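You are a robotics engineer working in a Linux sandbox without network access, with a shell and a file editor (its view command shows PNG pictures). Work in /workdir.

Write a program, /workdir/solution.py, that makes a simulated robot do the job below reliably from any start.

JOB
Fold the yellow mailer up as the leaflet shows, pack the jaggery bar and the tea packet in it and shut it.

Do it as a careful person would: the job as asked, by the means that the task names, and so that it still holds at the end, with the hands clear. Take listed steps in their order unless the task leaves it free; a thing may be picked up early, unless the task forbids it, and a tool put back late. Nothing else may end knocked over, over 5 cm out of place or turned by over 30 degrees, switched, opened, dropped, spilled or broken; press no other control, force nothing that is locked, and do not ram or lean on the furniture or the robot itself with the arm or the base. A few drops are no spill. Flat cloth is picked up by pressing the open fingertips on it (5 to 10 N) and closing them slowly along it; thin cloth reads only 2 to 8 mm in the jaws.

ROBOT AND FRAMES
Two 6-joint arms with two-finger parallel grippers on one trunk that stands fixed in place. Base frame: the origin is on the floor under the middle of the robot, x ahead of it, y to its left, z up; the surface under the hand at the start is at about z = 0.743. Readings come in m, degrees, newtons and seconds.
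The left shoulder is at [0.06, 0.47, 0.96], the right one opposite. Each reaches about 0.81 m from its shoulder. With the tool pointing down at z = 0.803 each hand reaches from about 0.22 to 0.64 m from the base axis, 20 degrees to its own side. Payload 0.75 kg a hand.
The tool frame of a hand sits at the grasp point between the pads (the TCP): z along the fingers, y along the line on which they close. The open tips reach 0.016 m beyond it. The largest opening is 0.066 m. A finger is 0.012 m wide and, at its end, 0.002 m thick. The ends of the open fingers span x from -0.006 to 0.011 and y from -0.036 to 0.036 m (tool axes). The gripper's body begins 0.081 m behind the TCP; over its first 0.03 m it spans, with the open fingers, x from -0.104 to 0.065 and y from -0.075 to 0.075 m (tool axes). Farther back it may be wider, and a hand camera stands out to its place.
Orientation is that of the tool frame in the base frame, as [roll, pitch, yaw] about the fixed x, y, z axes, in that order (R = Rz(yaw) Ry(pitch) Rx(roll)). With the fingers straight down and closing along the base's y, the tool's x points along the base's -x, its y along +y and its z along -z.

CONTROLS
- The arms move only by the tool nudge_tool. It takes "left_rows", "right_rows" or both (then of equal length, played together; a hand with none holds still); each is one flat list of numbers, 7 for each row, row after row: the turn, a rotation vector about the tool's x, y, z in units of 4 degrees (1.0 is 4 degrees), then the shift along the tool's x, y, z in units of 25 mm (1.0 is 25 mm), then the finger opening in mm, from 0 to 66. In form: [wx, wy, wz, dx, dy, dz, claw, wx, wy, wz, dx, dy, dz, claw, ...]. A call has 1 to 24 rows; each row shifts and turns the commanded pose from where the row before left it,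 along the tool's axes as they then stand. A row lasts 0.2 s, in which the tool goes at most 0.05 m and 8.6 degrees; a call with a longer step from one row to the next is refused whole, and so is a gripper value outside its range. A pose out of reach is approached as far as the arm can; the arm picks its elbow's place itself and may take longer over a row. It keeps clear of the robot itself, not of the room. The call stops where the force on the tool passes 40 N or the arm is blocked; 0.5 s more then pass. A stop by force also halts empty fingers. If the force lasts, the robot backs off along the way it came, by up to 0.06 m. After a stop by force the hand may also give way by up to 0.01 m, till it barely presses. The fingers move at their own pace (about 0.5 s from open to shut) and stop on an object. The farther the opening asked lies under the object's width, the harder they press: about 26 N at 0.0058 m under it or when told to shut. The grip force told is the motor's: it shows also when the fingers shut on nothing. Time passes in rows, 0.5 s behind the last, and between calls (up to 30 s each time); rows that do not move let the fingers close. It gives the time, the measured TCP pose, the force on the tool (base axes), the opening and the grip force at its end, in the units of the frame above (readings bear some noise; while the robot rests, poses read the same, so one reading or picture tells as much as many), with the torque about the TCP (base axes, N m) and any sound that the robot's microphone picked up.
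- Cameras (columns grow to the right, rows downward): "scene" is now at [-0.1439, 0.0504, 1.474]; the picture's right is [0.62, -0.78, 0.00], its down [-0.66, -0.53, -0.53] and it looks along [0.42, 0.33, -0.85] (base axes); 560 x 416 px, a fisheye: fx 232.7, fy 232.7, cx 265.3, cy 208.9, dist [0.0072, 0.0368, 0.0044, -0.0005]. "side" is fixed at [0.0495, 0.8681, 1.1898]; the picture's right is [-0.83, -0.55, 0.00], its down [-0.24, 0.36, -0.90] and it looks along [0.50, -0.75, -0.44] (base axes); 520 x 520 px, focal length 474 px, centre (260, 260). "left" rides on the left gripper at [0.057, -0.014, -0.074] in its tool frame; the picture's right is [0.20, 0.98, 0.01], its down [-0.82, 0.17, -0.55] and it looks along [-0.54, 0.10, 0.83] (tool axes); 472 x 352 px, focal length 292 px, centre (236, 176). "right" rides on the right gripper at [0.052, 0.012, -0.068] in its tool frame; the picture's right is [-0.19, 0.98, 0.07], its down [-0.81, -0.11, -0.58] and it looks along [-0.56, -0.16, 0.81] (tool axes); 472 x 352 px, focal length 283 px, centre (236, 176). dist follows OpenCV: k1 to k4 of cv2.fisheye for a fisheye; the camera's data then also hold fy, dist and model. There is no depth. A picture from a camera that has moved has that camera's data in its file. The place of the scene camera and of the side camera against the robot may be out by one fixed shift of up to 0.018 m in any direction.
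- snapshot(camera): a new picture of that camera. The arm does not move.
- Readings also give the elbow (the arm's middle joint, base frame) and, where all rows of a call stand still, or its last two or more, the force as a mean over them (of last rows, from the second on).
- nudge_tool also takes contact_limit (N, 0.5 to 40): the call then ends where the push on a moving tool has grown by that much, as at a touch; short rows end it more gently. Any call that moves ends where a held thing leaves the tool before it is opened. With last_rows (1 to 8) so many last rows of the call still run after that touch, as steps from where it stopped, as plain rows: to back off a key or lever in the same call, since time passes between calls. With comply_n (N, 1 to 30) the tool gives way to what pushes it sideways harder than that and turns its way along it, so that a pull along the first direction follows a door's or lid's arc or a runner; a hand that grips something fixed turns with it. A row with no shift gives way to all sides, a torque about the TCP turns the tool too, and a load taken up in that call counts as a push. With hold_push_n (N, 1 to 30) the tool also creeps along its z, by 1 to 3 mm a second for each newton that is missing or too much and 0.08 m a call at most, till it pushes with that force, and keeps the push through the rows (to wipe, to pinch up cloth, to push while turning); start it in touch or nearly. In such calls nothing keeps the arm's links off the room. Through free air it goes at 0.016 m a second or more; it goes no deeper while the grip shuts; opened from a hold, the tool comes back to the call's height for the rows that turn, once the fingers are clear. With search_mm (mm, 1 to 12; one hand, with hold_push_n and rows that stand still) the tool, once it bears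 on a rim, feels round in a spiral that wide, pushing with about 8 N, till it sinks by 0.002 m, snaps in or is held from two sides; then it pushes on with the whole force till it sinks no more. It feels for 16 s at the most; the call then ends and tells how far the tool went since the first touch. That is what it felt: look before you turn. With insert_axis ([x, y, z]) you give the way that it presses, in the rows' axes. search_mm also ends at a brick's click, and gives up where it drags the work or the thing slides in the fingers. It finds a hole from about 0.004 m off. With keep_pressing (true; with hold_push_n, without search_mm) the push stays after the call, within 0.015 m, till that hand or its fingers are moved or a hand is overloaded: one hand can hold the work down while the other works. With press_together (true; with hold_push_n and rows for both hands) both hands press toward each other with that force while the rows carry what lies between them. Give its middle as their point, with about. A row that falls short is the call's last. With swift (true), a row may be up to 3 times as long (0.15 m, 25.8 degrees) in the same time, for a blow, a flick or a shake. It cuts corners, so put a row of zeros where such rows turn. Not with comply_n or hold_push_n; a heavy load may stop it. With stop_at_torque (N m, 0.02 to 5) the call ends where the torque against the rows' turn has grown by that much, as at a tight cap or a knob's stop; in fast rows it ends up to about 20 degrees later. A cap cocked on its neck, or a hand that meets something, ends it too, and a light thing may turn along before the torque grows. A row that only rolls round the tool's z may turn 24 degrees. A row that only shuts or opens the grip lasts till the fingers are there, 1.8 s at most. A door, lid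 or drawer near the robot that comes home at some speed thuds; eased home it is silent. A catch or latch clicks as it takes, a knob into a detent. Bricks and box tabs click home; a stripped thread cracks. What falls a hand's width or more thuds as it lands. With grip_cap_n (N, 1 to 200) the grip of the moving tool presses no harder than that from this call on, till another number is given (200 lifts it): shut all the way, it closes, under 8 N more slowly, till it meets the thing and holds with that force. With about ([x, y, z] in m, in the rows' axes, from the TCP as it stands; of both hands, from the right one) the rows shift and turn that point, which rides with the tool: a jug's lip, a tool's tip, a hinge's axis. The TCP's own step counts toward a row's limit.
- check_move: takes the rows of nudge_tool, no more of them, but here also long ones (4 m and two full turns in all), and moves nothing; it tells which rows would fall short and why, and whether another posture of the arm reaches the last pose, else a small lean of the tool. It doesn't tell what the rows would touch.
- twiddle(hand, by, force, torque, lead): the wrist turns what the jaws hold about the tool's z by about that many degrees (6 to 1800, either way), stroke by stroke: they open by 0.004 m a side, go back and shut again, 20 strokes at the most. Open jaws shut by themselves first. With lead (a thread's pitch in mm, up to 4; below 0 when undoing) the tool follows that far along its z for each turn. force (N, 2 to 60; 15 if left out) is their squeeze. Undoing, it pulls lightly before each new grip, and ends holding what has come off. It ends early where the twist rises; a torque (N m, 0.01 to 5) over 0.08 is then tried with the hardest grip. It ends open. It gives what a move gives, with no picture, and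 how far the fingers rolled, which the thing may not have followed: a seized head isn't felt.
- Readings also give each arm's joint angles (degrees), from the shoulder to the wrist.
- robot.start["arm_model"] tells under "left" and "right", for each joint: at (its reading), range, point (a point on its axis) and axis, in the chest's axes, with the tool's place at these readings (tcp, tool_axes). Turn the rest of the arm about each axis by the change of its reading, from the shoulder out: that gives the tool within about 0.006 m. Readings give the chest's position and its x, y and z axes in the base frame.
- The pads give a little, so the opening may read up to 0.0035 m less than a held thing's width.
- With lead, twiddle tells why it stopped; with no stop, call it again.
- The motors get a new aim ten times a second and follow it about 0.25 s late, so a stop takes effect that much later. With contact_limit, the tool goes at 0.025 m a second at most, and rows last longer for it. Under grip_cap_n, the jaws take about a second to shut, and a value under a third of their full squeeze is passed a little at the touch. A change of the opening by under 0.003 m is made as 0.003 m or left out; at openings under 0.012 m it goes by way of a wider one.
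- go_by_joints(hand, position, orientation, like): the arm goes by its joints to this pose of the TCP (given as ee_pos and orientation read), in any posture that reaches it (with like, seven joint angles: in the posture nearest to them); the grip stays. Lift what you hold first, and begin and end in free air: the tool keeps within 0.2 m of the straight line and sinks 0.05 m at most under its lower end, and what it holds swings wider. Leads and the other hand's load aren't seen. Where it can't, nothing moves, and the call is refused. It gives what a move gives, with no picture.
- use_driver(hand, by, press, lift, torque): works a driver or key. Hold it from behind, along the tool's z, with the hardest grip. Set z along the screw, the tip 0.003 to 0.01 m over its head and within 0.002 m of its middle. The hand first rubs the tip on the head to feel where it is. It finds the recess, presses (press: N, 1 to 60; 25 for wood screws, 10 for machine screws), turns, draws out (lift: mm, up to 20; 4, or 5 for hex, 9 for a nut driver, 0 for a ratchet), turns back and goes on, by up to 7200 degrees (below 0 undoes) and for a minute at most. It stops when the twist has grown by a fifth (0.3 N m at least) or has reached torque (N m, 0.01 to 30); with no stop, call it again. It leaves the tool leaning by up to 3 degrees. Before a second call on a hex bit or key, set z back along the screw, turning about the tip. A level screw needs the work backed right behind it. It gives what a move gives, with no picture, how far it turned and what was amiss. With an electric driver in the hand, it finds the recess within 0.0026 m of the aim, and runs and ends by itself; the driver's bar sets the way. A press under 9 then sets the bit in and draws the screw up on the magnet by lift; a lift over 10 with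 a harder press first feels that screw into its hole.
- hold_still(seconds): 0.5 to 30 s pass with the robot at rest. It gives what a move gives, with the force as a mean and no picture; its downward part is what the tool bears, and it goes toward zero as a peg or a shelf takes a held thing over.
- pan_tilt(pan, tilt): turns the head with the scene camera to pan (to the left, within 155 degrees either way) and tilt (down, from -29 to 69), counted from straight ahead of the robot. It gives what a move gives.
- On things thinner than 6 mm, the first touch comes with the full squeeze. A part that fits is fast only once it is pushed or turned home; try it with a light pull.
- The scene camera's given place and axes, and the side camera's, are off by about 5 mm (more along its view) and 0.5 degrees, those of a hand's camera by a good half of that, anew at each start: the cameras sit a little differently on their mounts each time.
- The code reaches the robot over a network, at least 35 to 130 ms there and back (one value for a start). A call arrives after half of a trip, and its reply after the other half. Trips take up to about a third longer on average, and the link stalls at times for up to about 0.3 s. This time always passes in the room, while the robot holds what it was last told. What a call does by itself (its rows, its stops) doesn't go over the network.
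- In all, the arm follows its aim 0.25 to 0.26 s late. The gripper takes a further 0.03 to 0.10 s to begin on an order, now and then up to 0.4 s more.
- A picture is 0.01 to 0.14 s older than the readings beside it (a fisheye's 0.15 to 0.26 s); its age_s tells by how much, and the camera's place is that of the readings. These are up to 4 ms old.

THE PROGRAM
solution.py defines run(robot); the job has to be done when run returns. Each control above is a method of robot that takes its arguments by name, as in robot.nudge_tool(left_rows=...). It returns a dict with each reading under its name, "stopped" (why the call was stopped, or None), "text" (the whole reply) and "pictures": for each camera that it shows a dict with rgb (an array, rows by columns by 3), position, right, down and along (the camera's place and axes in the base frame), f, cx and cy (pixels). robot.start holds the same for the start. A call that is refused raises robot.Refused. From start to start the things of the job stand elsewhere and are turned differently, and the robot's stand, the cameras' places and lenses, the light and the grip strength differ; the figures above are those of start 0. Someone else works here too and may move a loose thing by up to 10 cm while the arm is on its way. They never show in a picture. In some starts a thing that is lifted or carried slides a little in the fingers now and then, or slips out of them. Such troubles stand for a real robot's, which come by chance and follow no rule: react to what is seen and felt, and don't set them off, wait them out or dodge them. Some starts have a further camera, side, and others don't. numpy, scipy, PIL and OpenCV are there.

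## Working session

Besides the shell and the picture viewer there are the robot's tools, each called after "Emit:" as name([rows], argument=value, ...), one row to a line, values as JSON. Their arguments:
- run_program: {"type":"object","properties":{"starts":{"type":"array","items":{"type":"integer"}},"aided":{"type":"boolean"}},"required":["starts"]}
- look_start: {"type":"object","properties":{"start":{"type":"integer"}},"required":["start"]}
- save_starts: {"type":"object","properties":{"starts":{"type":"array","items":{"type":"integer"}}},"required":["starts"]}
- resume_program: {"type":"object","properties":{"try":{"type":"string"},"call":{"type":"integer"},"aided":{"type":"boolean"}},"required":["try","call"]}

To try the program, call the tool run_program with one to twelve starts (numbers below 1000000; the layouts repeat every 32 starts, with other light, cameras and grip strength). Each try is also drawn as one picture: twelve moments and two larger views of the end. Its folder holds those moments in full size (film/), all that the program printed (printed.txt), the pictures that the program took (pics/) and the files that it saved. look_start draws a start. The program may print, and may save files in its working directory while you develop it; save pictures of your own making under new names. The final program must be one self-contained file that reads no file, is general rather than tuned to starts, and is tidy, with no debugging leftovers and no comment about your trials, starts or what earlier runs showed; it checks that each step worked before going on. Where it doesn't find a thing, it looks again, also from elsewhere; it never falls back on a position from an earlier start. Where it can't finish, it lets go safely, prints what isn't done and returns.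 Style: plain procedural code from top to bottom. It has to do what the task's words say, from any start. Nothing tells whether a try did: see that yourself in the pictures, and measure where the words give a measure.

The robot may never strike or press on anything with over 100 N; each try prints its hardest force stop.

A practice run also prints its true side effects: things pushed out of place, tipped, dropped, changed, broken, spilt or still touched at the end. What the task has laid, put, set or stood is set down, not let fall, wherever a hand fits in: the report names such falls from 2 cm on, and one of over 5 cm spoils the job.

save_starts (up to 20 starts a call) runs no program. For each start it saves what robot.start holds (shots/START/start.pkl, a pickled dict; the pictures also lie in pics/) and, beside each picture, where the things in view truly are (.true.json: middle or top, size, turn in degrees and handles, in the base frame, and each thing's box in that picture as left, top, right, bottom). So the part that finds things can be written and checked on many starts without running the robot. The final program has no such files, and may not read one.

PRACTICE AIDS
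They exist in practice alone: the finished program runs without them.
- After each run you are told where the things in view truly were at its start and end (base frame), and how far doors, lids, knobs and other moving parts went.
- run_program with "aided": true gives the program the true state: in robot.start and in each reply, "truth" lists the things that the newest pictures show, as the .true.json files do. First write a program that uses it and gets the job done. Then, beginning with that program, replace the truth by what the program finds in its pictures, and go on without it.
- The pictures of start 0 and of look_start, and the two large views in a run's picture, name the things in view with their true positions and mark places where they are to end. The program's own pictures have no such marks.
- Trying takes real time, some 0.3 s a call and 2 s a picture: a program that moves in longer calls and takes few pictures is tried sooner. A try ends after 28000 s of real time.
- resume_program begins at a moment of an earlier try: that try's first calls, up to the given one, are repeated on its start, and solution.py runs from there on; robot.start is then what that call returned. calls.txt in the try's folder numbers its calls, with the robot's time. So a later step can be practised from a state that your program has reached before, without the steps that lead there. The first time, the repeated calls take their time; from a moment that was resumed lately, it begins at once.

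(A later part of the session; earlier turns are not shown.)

```bash
cd /workdir && cat src/a_kin.py src/b_move.py src/c_model.py
```

```text
from itertools import product

import cv2
import numpy as np
from scipy.ndimage import map_coordinates
from scipy.optimize import least_squares
from scipy.spatial import cKDTree
from scipy.spatial.transform import Rotation

# Lengths are in millimetres. The work frame is the base frame lifted so that the table top is z = 0.
# A hand's pose is that of the point between the ends of its fingers.

HANDS = ("left", "right")
SIDE = {"left": 1, "right": -1}
OTHER = {"left": "right", "right": "left"}
UP = np.array([0.0, 0, 1])
UPPER_ARM = np.array([59.55, 0.0, 300.0])
FOREARM = 300.0
TCP_TO_TIP = 16.0
WRIST_TO_TIP = 199.7 + TCP_TO_TIP
JOINT_RANGE = np.radians([[-175, 175], [-104, 70], [20, 178], [-175, 175], [-105, 126], [-175, 175]])
LINK_TO_TOOL = np.array([[0.0, 0, 1], [0, 1, 0], [-1, 0, 0]])


class Trouble(Exception):
    """A step of the job could not be done."""


def check(condition, complaint):
    if not condition:
        raise Trouble(complaint)


def cut_short(reason, action, *arguments, **options):
    """Do something, and tell whether it ended early for that reason. Any other trouble is passed on."""
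    try:
        action(*arguments, **options)
    except Trouble as trouble:
        check(reason in str(trouble), str(trouble))
        return True
    return False


# ---------------------------------------------------------------- geometry

def rot_about(axis, angle):
    i, j = (axis + 1) % 3, (axis + 2) % 3
    R = np.zeros(np.shape(angle) + (3, 3))
    R[..., axis, axis] = 1
    R[..., i, i] = R[..., j, j] = np.cos(angle)
    R[..., j, i], R[..., i, j] = np.sin(angle), -np.sin(angle)
    return R


def rot_x(angle):
    return rot_about(0, angle)


def rot_y(angle):
    return rot_about(1, angle)


def rot_z(angle):
    return rot_about(2, angle)


def cos_sin(degrees):
    return np.cos(np.radians(degrees)), np.sin(np.radians(degrees))


def unit(v):
    v = np.asarray(v, float)
    return v / (np.linalg.norm(v, axis=-1, keepdims=True) + 1e-12)


def frame(p=(0, 0, 0), R=np.eye(3)):
    T = np.zeros(np.shape(p)[:-1] + (4, 4))
    T[..., :3, :3], T[..., :3, 3], T[..., 3, 3] = R, p, 1
    return T


def inverse(T):
    return frame(-T[:3, :3].T @ T[:3, 3], T[:3, :3].T)


def apply(T, points):
    return np.asarray(points, float) @ T[:3, :3].T + T[:3, 3]


def turn(rotvec):
    return cv2.Rodrigues(np.asarray(rotvec, float))[0]


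def turn_of(R):
    return Rotation.from_matrix(R).as_rotvec()


def small_move(x):
    """The frame of a shift (mm) and a rotation vector (degrees)."""
    return frame(x[:3], turn(np.radians(x[3:6])))


def flat_frame(x, y, heading):
    return frame((x, y, 0), rot_z(np.radians(heading)))


def heading_of(T):
    return np.degrees(np.arctan2(T[1, 0], T[0, 0]))


def blend(A, B, t):
    R = A[:3, :3] @ turn(turn_of(A[:3, :3].T @ B[:3, :3]) * t)
    return frame(A[:3, 3] * (1 - t) + B[:3, 3] * t, R)


def attitude(towards, tilt, roll):
    """Tool axes: the fingers lean `tilt` from straight down, pointing `towards` that heading.
    With no roll the jaws close level and the hand camera is on the side that they lean from."""
    down = np.diag([-1.0, 1, -1])
    return rot_z(np.radians(towards)) @ rot_y(-np.radians(tilt)) @ rot_z(np.radians(roll)) @ down


# ---------------------------------------------------------------- arm model

def shoulder(hand):
    return np.array([60.2, SIDE[hand] * 470 - 0.1, 960.0])


def chain(hand, q):
    """The tip's pose in the base frame, with each joint's axis and a point on it. Also for many postures at once."""
    s = -SIDE[hand]
    R1 = rot_z(s * q[..., 0])
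    R2 = R1 @ rot_y(q[..., 1])
    R3 = R2 @ rot_y(q[..., 2] - np.pi / 2)
    R4 = R3 @ rot_x(s * q[..., 3])
    R5 = R4 @ rot_y(q[..., 4])
    elbow = shoulder(hand) + R2 @ UPPER_ARM
    wrist = elbow + R3[..., 0] * FOREARM
    root = np.broadcast_to(shoulder(hand), wrist.shape)
    tip = frame(wrist + R5[..., 0] * WRIST_TO_TIP, R5 @ rot_x(s * q[..., 5]) @ LINK_TO_TOOL)
    axes = np.stack([s * R1[..., 2], R1[..., 1], R1[..., 1], s * R3[..., 0], R4[..., 1], s * R5[..., 0]], -2)
    return tip, axes, np.stack([root, root, elbow, wrist, wrist, wrist], -2)


def solve_arm(hand, T):
    """The two postures, wrist bent down and up, for tip poses in the base frame. Too far gives an elbow below 0."""
    s = -SIDE[hand]
    w = T[..., :3, 3] - T[..., :3, 2] * WRIST_TO_TIP - shoulder(hand)
    a, b, far = np.linalg.norm(UPPER_ARM), FOREARM, np.linalg.norm(w, axis=-1)
    d = np.clip(far, 10, a + b - 0.01)
    waist, r = np.arctan2(w[..., 1], w[..., 0]), np.hypot(w[..., 0], w[..., 1])
    lift = (np.arctan2(r, w[..., 2]) - np.arccos((a * a + d * d - b * b) / (2 * a * d))
            - np.arctan2(UPPER_ARM[0], UPPER_ARM[2]))
    pitch = np.arctan2(-w[..., 2], r) + np.arccos((b * b + d * d - a * a) / (2 * b * d))
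    elbow = np.where(far > d, -(far - d) / 200, pitch - lift + np.pi / 2)
    M = np.swapaxes(rot_z(waist) @ rot_y(pitch), -1, -2) @ T[..., :3, :3] @ LINK_TO_TOOL.T
    return np.array([np.stack([s * waist, lift, elbow, s * np.arctan2(f * M[..., 1, 0], -f * M[..., 2, 0]),
                               f * np.arccos(np.clip(M[..., 0, 0], -1, 1)),
                               s * np.arctan2(f * M[..., 0, 1], f * M[..., 0, 2])], -1) for f in (1, -1)])


def nearest(postures, near):
    return min(postures, key=lambda q: np.abs(q - near).sum())


def joint_margin(q):
    return np.degrees(min((q - JOINT_RANGE[:, 0]).min(), (JOINT_RANGE[:, 1] - q).min()))


# ---------------------------------------------------------------- moving

STICTION = np.radians([0.13, 1.05, 0.38, 0.15, 0.2, 0.15])
SAG = np.radians([0, 2.9, 0.9, 6.0, 3.3, 0]) / 1000
STIFFNESS = np.array([150.0, 265, 227, 78, 37, 10]) * 1000

state = {}
arms = {}


def call(name, **arguments):
    try:
        reply = getattr(state["robot"], name)(**arguments)
    except state["robot"].Refused as refusal:
        for hand in HANDS:
            forget_aim(hand)
        raise Trouble(str(refusal))
    if "left_ee_pos" in reply:
        state["reading"] = reply
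    return reply


def read_pose(hand):
    r = state["reading"]
    R = Rotation.from_euler("xyz", r[hand + "_orientation"], degrees=True).as_matrix()
    return frame(np.array(r[hand + "_ee_pos"]) * 1000 + R[:, 2] * TCP_TO_TIP, R)


def read_joints(hand):
    coarse = np.radians(np.delete(state["reading"][hand + "_joint angles"], 2))
    fine = nearest(solve_arm(hand, read_pose(hand)), coarse)
    return coarse if np.abs(fine - coarse).max() > np.radians(0.5) else fine


def pose_at(hand, q):
    return arms[hand]["base"] @ chain(hand, q + arms[hand]["offsets"])[0]


def postures_for(hand, T):
    return solve_arm(hand, inverse(arms[hand]["base"]) @ T) - arms[hand]["offsets"]


def joints_for(hand, T, near):
    return nearest(postures_for(hand, T), near)


def pose(hand):
    return pose_at(hand, read_joints(hand))


def force(hand):
    r = state["reading"]
    return np.array(r.get(hand + "_mean force", r[hand + "_ft_force"]))


def droop(hand, q):
    tip, axes, points = chain(hand, q)
    weight_at = tip[:3, 3] - tip[:3, 2] * 126
    return SAG * np.einsum("ij,ij->i", np.cross(weight_at - points, [0, 0, -1]), axes)


def forget_aim(hand):
    arm, q = arms[hand], read_joints(hand)
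    arm.update(q=q, goal=pose_at(hand, q), aim=chain(hand, q - droop(hand, q))[0], lead=np.zeros(6),
               push=np.zeros(3))


def rows_for(hand, steps):
    """Rows that lead through (joints, opening, push) steps, aiming ahead by what friction and load hold back."""
    arm, rows = arms[hand], []
    before = arm["q"] if arm["push"].any() else read_joints(hand)
    for q, opening, push in steps:
        moving = np.abs(q - before) > np.radians(0.06)
        arm["lead"] = np.where(moving, np.sign(q - before) * STICTION, arm["lead"])
        before = np.where(moving, q, before)
        tip, axes, points = chain(hand, q)
        strain = np.cross(axes, tip[:3, 3] - points) @ push / STIFFNESS
        aim = chain(hand, q + arm["lead"] - droop(hand, q) + strain)[0]
        step = inverse(arm["aim"]) @ aim
        excess = max(np.linalg.norm(step[:3, 3]) / 46, np.degrees(np.linalg.norm(turn_of(step[:3, :3]))) / 8.4, 1)
        step = blend(np.eye(4), step, 1 / excess)
        arm.update(aim=arm["aim"] @ step, q=q, opening=opening, push=np.asarray(push, float))
        step = frame((0, 0, TCP_TO_TIP)) @ step @ frame((0, 0, -TCP_TO_TIP))
        rows += [*np.degrees(turn_of(step[:3, :3])) / 4, *step[:3, 3] / 25, np.clip(opening, 0, 66)]
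    arm["goal"] = pose_at(hand, arm["q"])
    return [float(v) for v in rows]


def learn_aim(hand, gain):
    """What a free move fell short by is taken as an error in where the command was believed to be."""
    arm = arms[hand]
    miss = inverse(arm["goal"]) @ pose(hand)
    if np.linalg.norm(miss[:3, 3]) < 25:
        arm["aim"] = arm["aim"] @ blend(np.eye(4), miss, gain)


def play(tracks, free=False, **options):
    """Run the hands' steps together."""
    count = max(len(steps) for steps in tracks.values())
    tracks = {hand: steps + steps[-1:] * (count - len(steps)) for hand, steps in tracks.items()}
    for first in range(0, count, 24):
        rows = {hand + "_rows": rows_for(hand, steps[first:first + 24]) for hand, steps in tracks.items()}
        reply = call("nudge_tool", **rows, **options)
        if reply["stopped"] or "out of reach" in reply["text"]:
            for hand in HANDS if reply["stopped"] else tracks:
                forget_aim(hand)
            raise Trouble(reply["stopped"] or "a pose was out of reach")
    for hand in tracks:
        arm = arms[hand]
        arm["q"] = joints_for(hand, arm["goal"], read_joints(hand))
        if free:
            learn_aim(hand, 0.5)


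def row_counts(hand, way, speed):
    poses = [arms[hand]["goal"]] + [point[0] for point in way]
    moves = [inverse(A) @ B for A, B in zip(poses, poses[1:])]
    return [int(max(np.linalg.norm(M[:3, 3]) / (speed * 0.2), np.degrees(np.linalg.norm(turn_of(M[:3, :3]))) / 5)) + 1
            for M in moves]


def line_steps(hand, way, counts):
    """Steps along straight lines through waypoints (pose, opening[, push])."""
    arm = arms[hand]
    T, q, opening, push = arm["goal"], arm["q"], arm["opening"], arm["push"]
    steps = []
    for point, count in zip(way, counts):
        goal, new_opening = point[:2]
        new_push = np.asarray(point[2], float) if len(point) > 2 else np.zeros(3)
        for t in np.arange(1, count + 1) / count:
            q = joints_for(hand, blend(T, goal, t), q)
            check(joint_margin(q) > 0, "a pose is out of the %s arm's reach" % hand)
            steps.append((q, opening + (new_opening - opening) * t, push + (new_push - push) * t))
        T, opening, push = goal, new_opening, new_push
    return steps


def joint_steps(hand, postures, opening):
    q, steps = arms[hand]["q"], []
    for goal in postures:
        marks = [chain(hand, q + (goal - q) * t)[0] for t in np.linspace(0, 1, 9)]
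        moves = [inverse(A) @ B for A, B in zip(marks, marks[1:])]
        count = int(8 * max(max(np.linalg.norm(M[:3, 3]) / 30, np.degrees(np.linalg.norm(turn_of(M[:3, :3]))) / 6.5)
                            for M in moves)) + 1
        count = max(count, int(np.degrees(np.abs(goal - q).max()) / 9) + 1)
        steps += [(q + (goal - q) * i / count, opening, np.zeros(3)) for i in range(1, count + 1)]
        q = goal
    return steps


def move_together(ways, speed=100, **options):
    counts = np.max([row_counts(hand, way, speed) for hand, way in ways.items()], axis=0)
    play({hand: line_steps(hand, way, counts) for hand, way in ways.items()}, **options)


def move(hand, way, speed=100, **options):
    move_together({hand: way}, speed, **options)


def settle(hand, within=0.8):
    """Repeat the aim in free air till the tip is there."""
    arm = arms[hand]
    for _ in range(4):
        if np.linalg.norm(pose(hand)[:3, 3] - arm["goal"][:3, 3]) < within:
            break
        play({hand: [(arm["q"], arm["opening"], np.zeros(3))]}, free=True)


# ---------------------------------------------------------------- the mailer

# The mailer's own frame: x from the front wall towards the lid, y to the left, origin under the floor's middle.
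CARD = 3.0
HALF_DEPTH, HALF_WIDTH, WALL = 59.0, 93.3, 65.0
EAR_CREASE, TOP_CREASE, INNER_CREASE, WING_CREASE = 90.0, 158.3, 165.1, 82.0
LID_CREASE, TUCK_CREASE = 124.2, 238.3


def mirrored(half):
    return half + [(x, -y) for x, y in half[::-1]]


def build_panels():
    """name -> (parent, point on the crease, axis of the fold, outline), all on the flat blank."""
    panels = {
        "floor": (None, (0, 0), (1, 0), mirrored([(-59, 93.3), (59, 93.3)])),
        "front": ("floor", (-59, 0), (0, 1), mirrored([(-123.3, 90), (-59, 90)])),
        "back": ("floor", (59, 0), (0, -1), mirrored([(59, 90), (LID_CREASE, 90)])),
        "lid": ("back", (LID_CREASE, 0), (0, -1), mirrored([(LID_CREASE, 82), (TUCK_CREASE, 82)])),
        "tuck": ("lid", (TUCK_CREASE, 0), (0, -1), mirrored(
            [(TUCK_CREASE, 78.4), (277, 78.4), (284.3, 76.8), (290.3, 73.2), (295.7, 67.2), (298.6, 57)])),
    }
    ear = [(61.3, 90), (61.3, 141), (65, 144.7), (105.3, 144.7), (119, 120), (121.3, 90)]
    wing = [(126, 82), (127.5, 92), (131, 99.5), (138.3, 110), (148.5, 120.2), (164.7, 132.2), (175.5, 138.7),
            (212.8, 138.7), (233, 82)]
    for side, s in SIDE.items():
        for name, parent, crease, outline in (
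                ("outer", "floor", HALF_WIDTH, [(-59.7, 93.3), (-59.7, 158.7), (59.7, 158.7), (59.7, 93.3)]),
                ("top", side + " outer", TOP_CREASE, [(-55.5, 158.3), (-55.5, 165.1), (55.5, 165.1), (55.5, 158.3)]),
                ("inner", side + " top", INNER_CREASE,
                 [(-55.3, 165.1), (-52.8, 228.3), (52.8, 228.3), (55.3, 165.1)]),
                ("front ear", "front", EAR_CREASE, [(-x, y) for x, y in ear]),
                ("back ear", "back", EAR_CREASE, ear),
                ("wing", "lid", WING_CREASE, wing)):
            panels[side + " " + name] = (parent, (0, s * crease), (s, 0), [(x, s * y) for x, y in outline])
    return {name: (parent, np.array([*point, CARD / 2]), np.array([*axis, 0.0]),
                   np.c_[outline, np.full(len(outline), CARD / 2)])
            for name, (parent, point, axis, outline) in panels.items()}


PANELS = build_panels()


def fold(name):
    return state["folds"][name]


def panel_frames(box, folds):
    """Where each panel of the flat blank has got to, for fold angles in degrees."""
    frames = {None: box}
    for name, (parent, point, axis, _) in PANELS.items():
        R = turn(axis * np.radians(folds.get(name, 0)))
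        frames[name] = frames[parent] @ frame(point - R @ point, R)
    del frames[None]
    return frames


def build_rims():
    """Points along the rim of each panel, with their outward directions. The notch and the tabs are left out."""
    rims = {}
    for name, (_, _, _, outline) in PANELS.items():
        points, outwards = [], []
        for a, b in zip(outline, np.roll(outline, -1, axis=0)):
            count, across = int(np.linalg.norm(b - a) / 5), unit(np.cross(b - a, UP))
            for t in (np.arange(count) + 0.5) / max(count, 1):
                p = a + (b - a) * t
                if not (p[0] < -120 and abs(p[1]) < 15) and not (abs(p[1]) > 227 and 16 < abs(p[0]) < 45):
                    points.append(p)
                    outwards.append(across * np.sign(across @ (p - outline.mean(axis=0))))
        rims[name] = np.array(points), np.array(outwards)
    return rims


RIMS = build_rims()
RIM_PANELS = np.concatenate([[i] * len(points) for i, (points, _) in enumerate(RIMS.values())])
RIM_POINTS, RIM_OUTWARDS = (np.vstack(part) for part in zip(*RIMS.values()))
```

```bash
cd /workdir && cat src/d_plan.py src/f_ops.py
```

```text
# ---------------------------------------------------------------- keeping clear

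FINGER_BALLS = np.array([[3, 1, -3, 4], [1.5, 4, -15, 8], [0, 7, -30, 12], [-3, 11, -47, 16], [-3, 15, -70, 22]])
BODY_BALLS = np.array([[-10, y, -108, 25] for y in (-56, -28, 0, 28, 56)]
                      + [[53, 0, -98, 22], [-88, 0, -135, 32], [-50, 0, -145, 28]]
                      + [[0, 0, z, 36] for z in (-150, -185, -220)])
PLATFORM_EDGE, PLATFORM_TOP = 165.0, 90.0
FOOTING = np.array([(x, y, 0.0) for x in (-30, 60) for y in (-40, 40)])
ENOUGH_ROOM = 8


def build_sheets():
    grid = np.mgrid[-124:300:7, -231:232:7].reshape(2, -1).T.astype(float)
    sheets = {}
    for name, (_, _, _, outline) in PANELS.items():
        inside = [p for p in grid if cv2.pointPolygonTest(outline[:, :2].astype(np.float32), tuple(p), False) > 0]
        sheets[name] = np.vstack([RIMS[name][0]] + [(*p, CARD / 2) for p in inside])
    return sheets


SHEETS = build_sheets()


def mailer_points(box, folds):
    return np.vstack([apply(T, SHEETS[name]) for name, T in panel_frames(box, folds).items()])


def arm_balls(hand, postures, opening, as_read=False):
    """Centres (posture by ball) and radii of balls that cover the hand and the forearm."""
    arm = dict(base=TABLE_GUESS, offsets=0) if as_read else arms[hand]
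    tip, _, joints = chain(hand, np.atleast_2d(postures) + arm["offsets"])
    finger = FINGER_BALLS + [0, opening / 2, 0, 0]
    balls = np.vstack([finger, finger * [1, -1, 1, 1], BODY_BALLS])
    on_hand = balls[:, :3] @ np.swapaxes(tip[:, :3, :3], 1, 2) + tip[:, None, :3, 3]
    on_forearm = np.linspace(joints[:, 3], joints[:, 2], 7, axis=1)[:, 1:]
    return apply(arm["base"], np.concatenate([on_hand, on_forearm], 1)), np.r_[balls[:, 3], [32] * 6]


def platform_gap(centres, radii):
    """The gap to the robot's platform and to the columns on it that bear the arms."""
    platform = np.linalg.norm(np.maximum(centres[..., [0, 2]] - [PLATFORM_EDGE, PLATFORM_TOP], 0), axis=-1)
    column = np.linalg.norm(np.maximum(np.abs(centres) - [60, 470, 220], [-np.inf, -np.inf, 0]), axis=-1) - 60
    return (np.minimum(platform, column) - radii).min()


def plan_path(hand, goal, opening):
    """Postures that lead to `goal` clear of the mailer, the other arm, the robot and the things on the table."""
    things = cKDTree(np.vstack([mailer_points(state["box"], state["folds"]), state["things"].data]))
    other = OTHER[hand]
    other_centres, other_radii = arm_balls(other, arms[other]["q"], arms[other]["opening"])

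    def gaps(postures):
        centres, radii = arm_balls(hand, postures, max(opening, arms[hand]["opening"]))
        apart = np.linalg.norm(centres[:, :, None] - other_centres, axis=-1) - radii[:, None] - other_radii
        return np.minimum([(things.query(centres, distance_upper_bound=60)[0] - radii).min() - 18, apart.min() - 30,
                           (centres[..., 2] - radii).min() - 20, platform_gap(centres, radii) - 30], 0)

    def ways_out(q):
        T = pose_at(hand, q)
        home = unit((shoulder(hand) - T[:3, 3]) * [1, 1, 0])
        shifts = [-60 * T[:3, 2], -140 * T[:3, 2], 70 * UP, 150 * UP, 100 * home + 50 * UP, 130 * home + 150 * UP,
                  (0, 130 * SIDE[hand], 60), 100 * home + (290 - T[2, 3]) * UP]
        return [p for p in (joints_for(hand, frame(shift) @ T, q) for shift in shifts) if joint_margin(p) > 2]

    start = arms[hand]["q"]
    outs, ins = ways_out(start), ways_out(goal)
    nodes = [start, goal, *outs, *ins]
    allowed = [gaps(start) - 2, gaps(goal) - 2]
    checked = {}

    def intrusion(a, b):
        if (a, b) not in checked:
            count = int(np.degrees(np.abs(nodes[b] - nodes[a]) @ [1, 1, 1, 0.3, 0.4, 0.2]) / 3) + 2
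            limit = np.min([np.zeros(4)] + [allowed[i] for i in (a, b) if i < 2], axis=0)
            checked[a, b] = max((limit - gaps(np.linspace(nodes[a], nodes[b], count))).max(), 0)
        return checked[a, b]

    firsts = [[]] + [[2 + i] for i in range(len(outs))]
    lasts = [[]] + [[2 + len(outs) + i] for i in range(len(ins))]
    paths = sorted(([0, *a, *b, 1] for a in firsts for b in lasts),
                   key=lambda path: sum(np.linalg.norm(nodes[b] - nodes[a]) for a, b in zip(path, path[1:])))
    clear = next((path for path in paths if not any(intrusion(a, b) for a, b in zip(path, path[1:]))), None)
    best = clear or min(paths, key=lambda path: sum(intrusion(a, b) for a, b in zip(path, path[1:])))
    if not clear: say('  no clear path', hand, [round(intrusion(a, b)) for a, b in zip(best, best[1:])]) #D
    return [nodes[i] for i in best[1:]]


def densely(poses):
    dense = poses[:1]
    for A, B in zip(poses, poses[1:]):
        count = int(np.linalg.norm(A[:3, :3] - B[:3, :3]) / 0.25 + np.linalg.norm(A[:3, 3] - B[:3, 3]) / 60) + 1
        dense += [blend(A, B, i / count) for i in range(1, count)] + [B]
    return np.array(dense)


def follow(hand, poses):
    """The postures in which the arm follows closely spaced poses best, and their margin in degrees."""
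    options = []
    for q in postures_for(hand, poses):
        jump, wrist_bend = np.degrees([np.abs(np.diff(q, axis=0)).max(initial=0), np.abs(q[:, 4]).min()])
        options.append((q, min(joint_margin(q), (50 - jump) / 2, wrist_bend / 1.5)))
    return max(options, key=lambda option: min(option[1], 10))


def go_to_posture(hand, goal, opening):
    """Where the wrist passes through straight, the arm may fall short or flip it; then the way is planned anew."""
    for _ in range(4):
        steps = joint_steps(hand, plan_path(hand, goal, opening), opening)
        fell_short = cut_short("out of reach", play, {hand: steps}, free=True)
        if not fell_short and np.abs(read_joints(hand) - goal).max() < np.radians(60):
            return
        say('  wrong branch', fell_short, hand, np.degrees(read_joints(hand)), np.degrees(goal)) #D
    raise Trouble("the %s arm does not get into its posture" % hand)


def travel(hand, poses, opening):
    """Go through free air to the first of the poses, ready for the rest of them."""
    postures, margin = follow(hand, densely(poses))
    if margin < 0:
        raise Trouble("a pose is out of the %s arm's reach" % hand)
    go_to_posture(hand, postures[0], opening)


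def park(hand):
    spot = frame((330, SIDE[hand] * 480, 170), attitude(0, 0, 0))
    if np.linalg.norm((pose(hand) - spot)[:3, 3]) > 40:
        travel(hand, [spot], 66)


def on_table(points):
    """How far points lie inside the table's edges."""
    return (state["edges"][:, 2] - points[:, :2] @ state["edges"][:, :2].T).min(initial=100)


def things_gap(centres, radii):
    return (state["things"].query(centres, distance_upper_bound=120)[0] - radii).min()


def mailer_room(box, card):
    points = apply(box, card)
    gap = things_gap(points, 8)
    return min(gap / 1.5, 8 * (gap - 5), platform_gap(points, 10), on_table(apply(box, FOOTING)))


def arm_room(hand, poses, opening):
    postures, margin = follow(hand, poses)
    if margin < 0:
        return margin - 30
    balls, as_read = arm_balls(hand, postures, opening), arm_balls(hand, postures, opening, as_read=True)
    return min(2 * margin - 8, platform_gap(*as_read) - 19, platform_gap(*balls) - 12, things_gap(*balls) - 5)


def room_for(tasks, folds=None):
    """A function that tells how much room a place of the mailer leaves for tasks: a hand and its choice of ways.
    Wherever a finger presses down, the table has to be under it."""
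    card = mailer_points(np.eye(4), {**state["folds"], **(folds or {})})[::5]
    pressed = np.vstack([FOOTING] + [apply(T, [(0, opening / 2, 0), (0, -opening / 2, 0)])
                                     for task in tasks for T, opening, *push in task[1] if push and push[0][2] < -1])
    tasks = [(hand, [densely([point[0] for point in way]) for way in ways], max(point[1] for point in ways[0]))
             for hand, *ways in tasks]

    def room(box, to_beat=-np.inf):
        least = min(mailer_room(box, card), on_table(apply(box, pressed)) - 8, ENOUGH_ROOM)
        for hand, ways, opening in tasks:
            if least > to_beat:
                least = min(least, max(arm_room(hand, box @ poses, opening) for poses in ways))
        return least

    return room


def find_place(room, near):
    """The place nearest to `near` that has room enough, or else the one with the most."""
    shifts = np.mgrid[-120:121:15, -180:181:15, -42:43:7].reshape(3, -1).T
    shifts = shifts[np.argsort(np.linalg.norm(shifts * [1, 1, 2.5], axis=1))]
    best, most = near, -30
    for steps in (shifts, shifts[:250] / 3):
        for place in best + steps:
            there = room(flat_frame(*place), most) if most < ENOUGH_ROOM else most
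            if there > most:
                best, most = place, there
    check(most > -30, "there is no room to work on the mailer")
    say('  place', best[:2].round(), round(best[2]), 'room', round(most)) #D
    return flat_frame(*best)


def routes_to(goal):
    """Routes for the mailer to the goal, the most direct first, each after the room that it leaves."""
    start, card = state["box"], mailer_points(np.eye(4), state["folds"])[::5]
    change = heading_of(inverse(start) @ goal)
    changes = [change, change - 360 * np.sign(change)] if abs(change) > 120 else [change]
    offsets = sorted(np.mgrid[-80:121:40, -80:161:40].reshape(2, -1).T, key=np.linalg.norm)
    for offset, change in product(offsets, changes):
        boxes = [flat_frame(*(start * (1 - t) + goal * t)[:2, 3] + offset * min(1, 4 * t, 4 - 4 * t),
                            heading_of(start) + change * t * t * (3 - 2 * t)) for t in np.arange(13) / 12]
        rooms = np.array([mailer_room(box, card) for box in boxes])
        lacking = np.linspace(*np.maximum(ENOUGH_ROOM + 2 - rooms[[0, -1]], 0), len(rooms))
        yield (rooms + lacking).min(), boxes


def roomy(options):
    """The first of the (room, choice) options that has room enough, or else the one with the most."""
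    best = (-np.inf, None)
    for option in options:
        best = max(best, option, key=lambda pair: pair[0])
        if best[0] >= ENOUGH_ROOM:
            break
    if best[0] < 8: say('  tight', round(best[0])) #D
    return best[1]
# ---------------------------------------------------------------- handling the mailer

# A way is a list of waypoints (pose, opening[, push]) in the mailer's frame.
PAD_MIDDLE = 3.1
FRONT, BACK = (-1, 0), (1, 0)
DRAG_SPOTS = ((10, 150), (30, 50), (150, 50), (90, 115)), ((10, -195), (90, -115), (-90, -115))
FRONT_HOLDS = (("left", 0, 25), ("right", 0, -25), ("left", 20, 25), ("right", -20, 25))


def axes(pointing, closing):
    z = unit(pointing)
    x = unit(np.cross(closing, z))
    return np.column_stack([x, np.cross(z, x), z])


def at(point, R, y=0.0):
    """The pose that puts the fingers' end, or the place y along the jaws' line, at a point."""
    return frame(np.asarray(point, float) - R @ [PAD_MIDDLE, y, 0], R)


def raised(T, height):
    return frame((0, 0, height)) @ T


def backed(T, distance):
    return T @ frame((0, 0, -distance))


def swing(crease, outward, radius, angle, lift=0.0):
    """A point of a panel that is folded up by `angle`; `lift` counts from its middle towards its inner face."""
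    c, s = cos_sin(angle)
    return np.array([*crease, CARD / 2]) + np.array([*outward, 0]) * (radius * c - lift * s) + UP * (radius * s + lift * c)


def inward(outward, angle):
    return swing((0, 0), outward, 0, angle, 1) - UP * CARD / 2


def width(hand):
    return state["reading"][hand + "_width"] * 1000


def is_at(place, within=10):
    off = inverse(place) @ state["box"]
    return np.linalg.norm(off[:2, 3]) < within and abs(heading_of(off)) < 0.4 * within


def approach(hand, way):
    """Go to the start of a way, and make sure that the mailer still lies there."""
    for _ in range(3):
        box = state["box"]
        travel(hand, poses_of(way), way[0][1])
        look()
        check(is_at(box, 35), "the mailer has been moved")
        if is_at(box):
            return
    raise Trouble("the mailer does not stay put")


def placed(way):
    box = state["box"]
    return [(box @ T, opening, *(box[:3, :3] @ p for p in push)) for T, opening, *push in way]


def poses_of(way):
    return [point[0] for point in placed(way)]


def work(hand, way, speed=100, **options):
    move(hand, placed(way), speed, **options)


def grip(hand, opening, cap=200, push=(0, 0, 0)):
    arms[hand]["opening"] = opening
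    move(hand, [(arms[hand]["goal"], opening, push)], grip_cap_n=cap)


def withdraw(hand, distance=90, height=30):
    T, opening = arms[hand]["goal"], arms[hand]["opening"]
    move(hand, [(raised(T, height / 2), opening), (backed(raised(T, height), distance), opening)], free=True)


def let_go(hand, distance=60, opening=24):
    grip(hand, opening)
    withdraw(hand, distance, 10)


def pin_ways(spots, headings, tilt, press):
    poses = [raised(at((*spot, CARD), attitude(towards, tilt, 0)), 5 * cos_sin(tilt)[1])
             for towards, spot in product(headings, spots)]
    return [[(raised(T, 30), 66), (raised(T, 6), 66), (T, 66), (T, 66, -press * UP)] for T in poses]


def pin(ways):
    """The right hand holds the mailer down with the ends of its open fingers."""
    way = roomy((arm_room("right", densely(poses_of(way)), 66) + 4, way) for way in ways)
    approach("right", way)
    work("right", way[1:2], free=True)
    settle("right", 2)
    work("right", way[2:], 20)


def poke_at(hand, point):
    """The shut fingers' end on a point, leaning out from the shoulder as far as reach asks."""
    x, y = (point - shoulder(hand))[:2]
    tilt = np.interp(np.hypot(x, y), (480, 700, 780), (0, 33, 52))
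    return at(point, attitude(np.degrees(np.arctan2(y, x)), tilt, 0))


def drag_options(place):
    pairs = [dict(zip(HANDS, [(*left, CARD + 1), (*right, CARD + 1)])) for left, right in product(*DRAG_SPOTS)
             if np.hypot(*np.subtract(left, right)) > 230 and (fold("back") < 5 or max(left[0], right[0]) < HALF_DEPTH)]
    for room, boxes in routes_to(place):
        for spots in pairs:
            ways = {hand: np.array([poke_at(hand, apply(box, spots[hand])) for box in boxes]) for hand in HANDS}
            rooms = [min(arm_room(hand, poses, 0), on_table(poses[:, :3, 3]) - 20) for hand, poses in ways.items()]
            yield min(room, *rooms), (boxes, spots, ways)


def drag(boxes, spots):
    """Press on the blank at two spots and lead it along its route, with a look after each stretch."""
    def tip(hand):
        return np.array([*pose(hand)[:2, 3], CARD + 1])

    def stretch(hand, box):
        step = apply(box @ inverse(state["box"]), tip(hand)) - tip(hand)
        return [(poke_at(hand, tip(hand) + step * t), 0, 6.5 * unit(step) - 10 * UP) for t in (0.15, 1)]

    starts = {hand: poke_at(hand, apply(state["box"], spots[hand])) for hand in HANDS}
    move_together({hand: [(raised(T, 5), 0)] for hand, T in starts.items()}, free=True)
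    move_together({hand: [(T, 0, -3 * UP), (T, 0, -7 * UP)] for hand, T in starts.items()}, 10)
    for box in boxes[2::2] + boxes[-1:] * 3:
        move_together({hand: stretch(hand, box) for hand in HANDS}, 40)
        state["box"] = blend(state["box"], box, 0.8)
        look()
        slip = max(np.linalg.norm(tip(hand) - apply(state["box"], spots[hand])) for hand in HANDS)
        st(f"drag {ints((inverse(box) @ state['box'])[:2, 3])} {heading_of(inverse(box) @ state['box']):.0f}", 'left', 'right') #D
        if is_at(boxes[-1], 6) or slip > 25:
            break
    ends = {hand: poke_at(hand, tip(hand)) for hand in HANDS}
    move_together({hand: [(T, 0, -8 * UP), (raised(T, 30), 0)] for hand, T in ends.items()}, free=True)


def slide_to(place):
    start, (boxes, spots, ways) = state["box"], roomy(drag_options(place))
    for hand, poses in ways.items():
        travel(hand, [raised(poses[0], 25), *poses], 0)
    look()
    if is_at(start):
        drag(boxes, spots)


def pry_way(crease, outward, depth, angle, flip, press):
    """One finger bears down at a flat panel's crease, the other squeezes its edge and swings it up."""
    outward = np.array([*outward, 0.0])
    edge = np.array([*crease, 0]) + outward * depth

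    def swung(a):
        c, s = cos_sin(a)
        return axes(outward * s - UP * c, flip * (outward * c + UP * s))

    def on_toe(gap, height):
        return at(edge + outward * gap + UP * height, swung(-7), flip * 33)

    def on_heel(a):
        return at(edge - outward * 68 + UP * CARD, swung(a), -flip * 33)

    return ([(on_toe(4, height), 66) for height in (35, 5)]
            + [(on_toe(4, 0), 66, -3.5 * UP), (on_toe(-2, 0), 66, -3 * outward - 2 * UP)]
            + [(on_heel(-2.5), 66, -push * UP) for push in (6, press)]
            + [(on_heel(a), 0, -press * UP) for a in [*range(-2, 6), *np.linspace(6, angle, 12)]])


def pry(way, cap):
    approach("left", way)
    work("left", way[1:2], free=True)
    settle("left")
    work("left", way[2:3], 8)
    st('toe', 'left') #D
    work("left", way[3:4], 8)
    shift = frame((inverse(state["box"]) @ pose("left") - way[3][0])[:3, 3])
    way = [(shift @ T, *rest) for T, *rest in way]
    work("left", way[4:5])
    work("left", way[5:6])
    grip("left", 0, cap, way[5][2])
    check(width("left") > 10, "the finger slid over the card's edge")
    work("left", way[6:])
    st(f'pried w{width("left"):.1f} {shift[:3, 3]}', 'left') #D
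    opening = 66 if width("left") > 48 else 0
    grip("left", opening, push=-6 * UP)
    T = arms["left"]["goal"]
    move("left", [(T, opening), (backed(T, 12), opening), (raised(backed(T, 20), 60), opening)], free=True)


def hold_way(side, lean, y, start=None):
    """The jaws go round the front wall, leaning in its plane towards that side, and stand it upright."""
    s, (c, n) = SIDE[side], cos_sin(lean)

    def on_wall(angle):
        steep = max(angle, 78)
        pointing = -c * (swing((0, 0), FRONT, 1, steep) - UP * CARD / 2) - [0, s * n, 0]
        return at(swing((-HALF_DEPTH, y), FRONT, 36, angle), axes(pointing, -s * inward(FRONT, steep)))

    start = start or fold("front")
    opening = np.interp(start, (55, 90), (56, 34))
    return ([(backed(on_wall(start), 54), opening), (on_wall(start), opening)]
            + [(on_wall(a), 0) for a in np.linspace(start, 91, 4)])


def back_hold_way():
    """The left hand's jaws go round the back wall from the side, over its ear."""
    def on_wall(angle):
        return at(swing((HALF_DEPTH, 72), BACK, 44, angle), axes(attitude(-90, 68, 0)[:, 2], -inward(BACK, angle)))

    T = on_wall(fold("back"))
    return [(backed(T, 95), 66), (T, 66), (T, 0), (on_wall(92), 0)]


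def hold_wall(hand, way):
    approach(hand, way)
    work(hand, way[:1], free=True)
    settle(hand, 2)
    work(hand, way[1:2], 60, free=True)
    grip(hand, 0)
    check(1 < width(hand) < 14, "the jaws missed the wall")
    work(hand, way[2:])
    st(f'held w{width(hand):.1f}', hand) #D


def carry_options(place, holds):
    for room, boxes in routes_to(place):
        for hold in holds:
            route = [inverse(state["box"]) @ box @ hold[-1][0] for box in boxes]
            way = hold + [(raised(T, 8), 0) for T in route] + [(route[-1], 0)]
            poses = poses_of(way)
            yield min(room, arm_room("left", densely(poses + [raised(backed(poses[-1], 90), 10)]), 34)), way


def carry(place, holds):
    """The left hand takes a wall in one of these ways, and sets the mailer down at the place."""
    hold_wall("left", roomy(carry_options(place, holds)))
    state["box"] = place


def make_room(room, near):
    """Move the mailer to a place with room: slid while it is flat, later carried by a wall."""
    place = find_place(room, near)
    for _ in range(5):
        if is_at(place, 4) or is_at(place, 25) and room(state["box"]) > room(place) - 5:
            return
        if fold("front") > 35:
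            carry(place, [hold_way(*spot) for spot in FRONT_HOLDS])
            let_go("left", 90)
        elif fold("back") > 55:
            carry(place, [back_hold_way()])
            let_go("left", 90, 66)
        else:
            slide_to(place)
        look()
    check(is_at(place, 25), "the mailer does not go where it is led")
```

```bash
cd /workdir && cat src/g_job.py
```

```text
# ---------------------------------------------------------------- the ways of the hands

TUCKING = ((52, 114, 42), (58, 113, 42), (63, 110, 40), (67, 107, 37))  # lid, tuck flap, the fingers' place on it


def fork_at(angle, y):
    """The left hand's open jaws round the lid's wing, one finger under it."""
    tilt, opening = np.interp(angle, (0, 45), (56, 76)), np.interp(angle, (0, 40), (50, 30))
    R = axes(attitude(-90, tilt, 0)[:, 2], inward(BACK, angle))
    return at(swing((HALF_DEPTH, y), BACK, 135, angle, -CARD / 2), R, -opening / 2), opening


def fork_way(depth):
    lifting = [(*fork_at(a, np.interp(a, (3, 35), (depth, 78))), 2 * inward(BACK, a))
               for a in (3, 6, 10, 15, 20, 30, 40, 50, 60, 70, 80)]
    return ([(raised(fork_at(0, 146)[0], height), 50) for height in (60, 3)]
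            + [fork_at(0.5, 144), fork_at(1, 124), fork_at(1.5, depth)]
            + lifting + [fork_at(a, 80) for a in (70, 60, 50, 40, 35)] + [fork_at(35, 160)])


def pusher_at(angle, y=72, push=0):
    radius = np.interp(angle, (100, 120, 140, 155), (135, 100, 68, 52))
    R = attitude(-90, np.interp(angle, (100, 160), (72, 45)), 0)
    point = swing((HALF_DEPTH, y), BACK, radius, angle, -3 - 3 * abs(cos_sin(angle)[0]))
    return at(point, R), 0, push * inward(BACK, angle)


def pusher_way(start):
    """The shut fingers go behind the lid and press the back wall far over, since it springs back by half."""
    pushing = [pusher_at(a, push=np.interp(a, (100, 140), (2, 6))) for a in np.linspace(start, 150, 13)]
    return ([pusher_at(start - 10, 165), pusher_at(start - 10)] + pushing
            + [pusher_at(a) for a in range(150, 75, -10)] + [pusher_at(80, 170)])


def chisel_at(angle, radius, push=0, opening=24):
    """The left hand's lower finger under the front wall."""
    R = attitude(0, 90 - max(angle, 48), -90)
    point = swing((-HALF_DEPTH, -70), FRONT, radius, angle, -CARD / 2)
    return at(point + UP, R, -np.sign(R[0, 1]) * max(opening, CARD) / 2), opening, push * inward(FRONT, max(angle, 30))


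def chisel_way():
    return ([(raised(chisel_at(0, 74, 0, 30)[0], height), 30) for height in (35, 3)]
            + [chisel_at(2.5, 66, 0, 30), chisel_at(4, 56, 0, 30)]
            + [chisel_at(a, 56 - a / 12, 4, 30 - a / 8) for a in np.linspace(8, 50, 11)]
            + [chisel_at(45, 44, 2), chisel_at(42, 34, 1), chisel_at(46, 34, 2, 8)]
            + [(chisel_at(a, 34, 0, 0)[0], 0, -3 * UP) for a in range(55, 106, 10)]
            + [chisel_at(a, 34, 0, 0) for a in range(100, 59, -10)])


def tuck_way():
    """The jaws take the tuck flap from the left and roll it forwards."""
    def on_tuck(angle):
        tuck = panel_frames(np.eye(4), {**state["folds"], "tuck": angle})["tuck"]
        return at(apply(tuck, (TUCK_CREASE + 38, 60, CARD / 2)), axes((0, -1, 0), -tuck[:3, 2]))

    start = fold("tuck")
    angles = [*np.linspace(start, 126, 11)[1:], *np.linspace(126, 62, 4)]
    return [(backed(on_tuck(start), 45), 44), (on_tuck(start), 44)] + [(on_tuck(a), 0) for a in angles]


def tilted_with_lid(T, angle):
    lids = [panel_frames(np.eye(4), {**state["folds"], "lid": a})["lid"] for a in (angle, fold("lid"))]
    return lids[0] @ inverse(lids[1]) @ T


def ear_way(side, wall):
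    """Open jaws come from the side; one finger ploughs the ear round till both press it flat on its wall."""
    s, out = SIDE[side], {"front": -1, "back": 1}[wall]
    lean, start = state["folds"][wall], min(state["folds"]["%s %s ear" % (side, wall)], 0) - 25

    def finger(angle, radius, height, opening=66):
        c, n = cos_sin(angle)
        R = attitude(-90 * s, np.interp(height, (16, 42), (54, 70)), 0) if out > 0 else attitude(-90 * s, 50, 180)
        point = swing((out * HALF_DEPTH, s * (EAR_CREASE + radius * c)), (out, 0), height,
                      lean if height < 20 else 90, radius * n)
        return at(point, R, -out * np.sign(R[0, 1]) * opening / 2), opening

    if wall == "back":
        rows = [(start, 45, 14), (0, 45, 14), (20, 45, 14), (40, 45, 15), (60, 42, 16), (80, 40, 17), (100, 39, 18),
                (65, 42, 18), (30, 42, 19), (30, 40, 42), (60, 38, 42), (80, 36, 42, 62), (100, 34, 42, 48),
                (120, 32, 42, 37), (140, 28, 42, 27), (170, 22, 42, 10)]
    else:
        rows = [(a, 38, 42) for a in (start, 0, 20, 40, 60, 80)]
        rows += [(100, 35, 42, 58), (120, 36, 42, 48), (140, 38, 42, 36), (170, 30, 42, 10)]
    way = [finger(*row) for row in rows]
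    return [(backed(way[0][0], 45), 66), *way[:-1], (way[-1][0], 14)]


def wing_way(side):
    """As with an ear, one finger ploughs the lid's wing round till both press it flat on the lid."""
    s = SIDE[side]
    lid = panel_frames(np.eye(4), state["folds"])["lid"]
    R = axes(attitude(-90 * s, 68, 0)[:, 2], -s * lid[:3, 2])

    def finger(angle, radius, opening=66, push=0):
        c, n = cos_sin(angle)
        point = (LID_CREASE + 50, s * (WING_CREASE + radius * c), CARD / 2 + radius * n + 5 * max(n, 0) ** 4)
        return at(apply(lid, point), R, -s * opening / 2), opening, lid[:3, :3] @ (0, -s * n, c) * push

    way = [finger(-28, 42), finger(-5, 42)] + [finger(a, 44, push=2) for a in range(15, 96, 20)]
    way += [finger(110, 40, 58, 2), finger(125, 38, 48, 1), finger(140, 38, 36)]
    return [(backed(way[0][0], 45), 66), *way, (finger(170, 30, 10)[0], 14)]


def unbend_way():
    """The jaws take the left wing, stand the back wall upright by it, and bend it out of the side wall's way."""
    def on_wing(back, angle):
        wing = panel_frames(np.eye(4), {"back": back, "left wing": angle})["left wing"]
        R = axes(wing[:3, :3] @ (-0.37, -0.93, 0), -wing[:3, 2])
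        return at(apply(wing, (LID_CREASE + 55, WING_CREASE + 22, CARD / 2)), R)

    bending = [(on_wing(*angles), 0) for angles in ((92, 0), (92, -28), (91, -4))]
    return [(backed(on_wing(86, 8), 55), 50), (on_wing(86, 8), 50), *bending]


def leaner_at(side, angle, tilt, push=0):
    """The outer finger's end on the outer side wall, with the other finger over the inner wall."""
    s = SIDE[side]
    R = rot_x(-s * np.radians(tilt)) @ attitude(0, 24, 0)
    return at(swing((0, s * HALF_WIDTH), (0, s), 55, angle, -CARD / 2), R, s * 28), 56, push * inward((0, s), angle)


def roller_at(side, outer, over, tilt, opening, push=0, reach=46):
    """A finger's end on the inner side wall, which has been rolled `over` the outer wall's top."""
    s = SIDE[side]
    folds = {side + " outer": outer, side + " top": over / 3, side + " inner": over * 2 / 3}
    inner = panel_frames(np.eye(4), folds)[side + " inner"]
    R = rot_x(-s * np.radians(tilt)) @ attitude(0, np.interp(outer, (0, 60), (0, 24)), 0)
    return at(apply(inner, (0, s * (INNER_CREASE + reach), 0)), R, -s * opening / 2), opening, push * inner[:3, 2]


def roll_way(side):
    """From under the flat side's edge, or from outside a side that has sprung back, up and over into the mailer."""
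    if fold(side + " outer") < 25:
        way = [(raised(roller_at(side, 0, 0, 50, 0, reach=reach)[0], height), 0)
               for reach, height in ((80, 20), (72, 4), (54, 4))]
        rows = [(10, 0, 55, 0, 1), (25, 0, 60, 0, 2), (40, 0, 60, 0, 2), (55, 5, 55, 0, 2), (70, 10, 45, 0, 2),
                (85, 15, 35, 0, 3), (90, 30, 28, 15, 4), (90, 50, 18, 35, 5, 48), (90, 70, 8, 55, 5, 50),
                (90, 90, 0, 66, 5, 51), (90, 105, 0, 66, 5, 50), (90, 120, 0, 64, 5, 50)]
    else:
        way = [(backed(leaner_at(side, 30, 65)[0], distance), 56) for distance in (50, 25, 0)]
        way += [leaner_at(side, angle, tilt, 2) for angle, tilt in ((50, 60), (70, 40), (90, 20), (90, 5))]
        rows = [(90, 120, 0, 56, 5, 50)]
    rows += [(90, 135, 0, 54, 5, 51), (90, 150, 0, 44, 3, 56), (90, 160, 0, 36, 2, 64)]
    return way + [roller_at(side, *row) for row in rows]


def astride(side, height, opening, push=0):
    return at((0, SIDE[side] * 88.5, height), attitude(0, 24, 0)), opening, -push * UP


def closer_at(angle, push=0):
    """Both fingers' ends on the lid's outer face."""
    lid = panel_frames(np.eye(4), {"back": 90, "lid": angle})["lid"]
    R = attitude(180, np.interp(angle, (-30, 90), (72, 35)), 0)
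    return at(apply(lid, (LID_CREASE + 92, 0, -3)), R), 66, push * lid[:3, 2]


def steerer_at(lid, angle, radius=42, push=0):
    """Both fingers' ends on the tuck flap's outer face."""
    tuck = panel_frames(np.eye(4), {"back": 90, "lid": lid, "tuck": angle})["tuck"]
    return at(apply(tuck, (TUCK_CREASE + radius, 0, -2)), attitude(0, 55, 0)), 66, push * tuck[:3, 2]


def front_way():
    """The right hand's fingers bear on the front wall's top, and draw back from it."""
    return [(at((x, 0, z), attitude(0, 60, 0)), 66, -push * UP) for x, z, push in (
        (-80, 90, 0), (-50, 76, 0), (-50, 69, 14), (-50, 79, 0), (-105, 80, 0))]


def steering_way():
    """The right hand's fingers go round the tuck flap's edge, lead it in behind the front wall and back that wall."""
    start = min(fold("tuck"), 65)
    return ([steerer_at(42, start + 10, 95), steerer_at(42, start - 32, 95), steerer_at(42, start - 32)]
            + [steerer_at(45, a, push=2) for a in np.linspace(start, 115, 5)]
            + [steerer_at(*row, 3) for row in TUCKING]
            + [(at((x, 0, z), attitude(0, 55, 0)), 66) for x, z in ((-90, 80), (-90, 45), (-66, 45))])


def stow_way(height, lean, flip):
    """Down into the mailer, tipped forwards so that the hand passes under the tuck flap and clears the lid."""
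    R = rot_y(np.radians(-10)) @ rot_z(flip * np.pi / 2) @ attitude(0, lean, 0)
    return [(at(point, R), 0) for point in ((-90, 0, 120), (-15, 0, 100), (-12, 0, 60), (14, 0, height + 14), (17, 0, height))]


def viewing_pose(hand, target, R, distance):
    """The pose with tool axes R in which the hand's camera sees the target between the fingers' ends."""
    eye = arms[hand]["mount"][:3, 3]
    return frame(target - R @ (eye - unit(eye) * distance), R)


def viewing_postures(hand, count):
    """Postures, as unlike each other as may be, in which the hand's camera looks at the blank."""
    options = []
    for spot, towards, tilt, roll, distance in product(((0, 0), (170, 0), (20, 190), (20, -190)), range(0, 360, 45),
                                                       (5, 30, 50, 70), range(0, 360, 90), (250, 340)):
        T = viewing_pose(hand, apply(state["box"], (*spot, 0)), attitude(towards, tilt, roll), distance)
        q = postures_for(hand, T)[0]
        if joint_margin(q) > 10 and q[0] < 1.7 and q[1] > -0.4 and q[4] > 0.3 and (T @ arms[hand]["mount"])[2, 2] < -0.55:
            centres, radii = arm_balls(hand, q, 66)
            if min((centres[..., 2] - radii).min(), platform_gap(centres, radii), things_gap(centres, radii)) > 70:
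                options.append(q)
    check(len(options) > 3, "the %s hand's camera cannot be brought over the blank" % hand)
    options, weights, chosen = np.array(options), [2, 2, 2, 1, 1.5, 0.6], [0]
    while len(chosen) < count:
        chosen.append(np.linalg.norm((options[:, None] - options[chosen]) * weights, axis=2).min(axis=1).argmax())
    return sorted(options[chosen], key=lambda q: q[3] + q[5])
```

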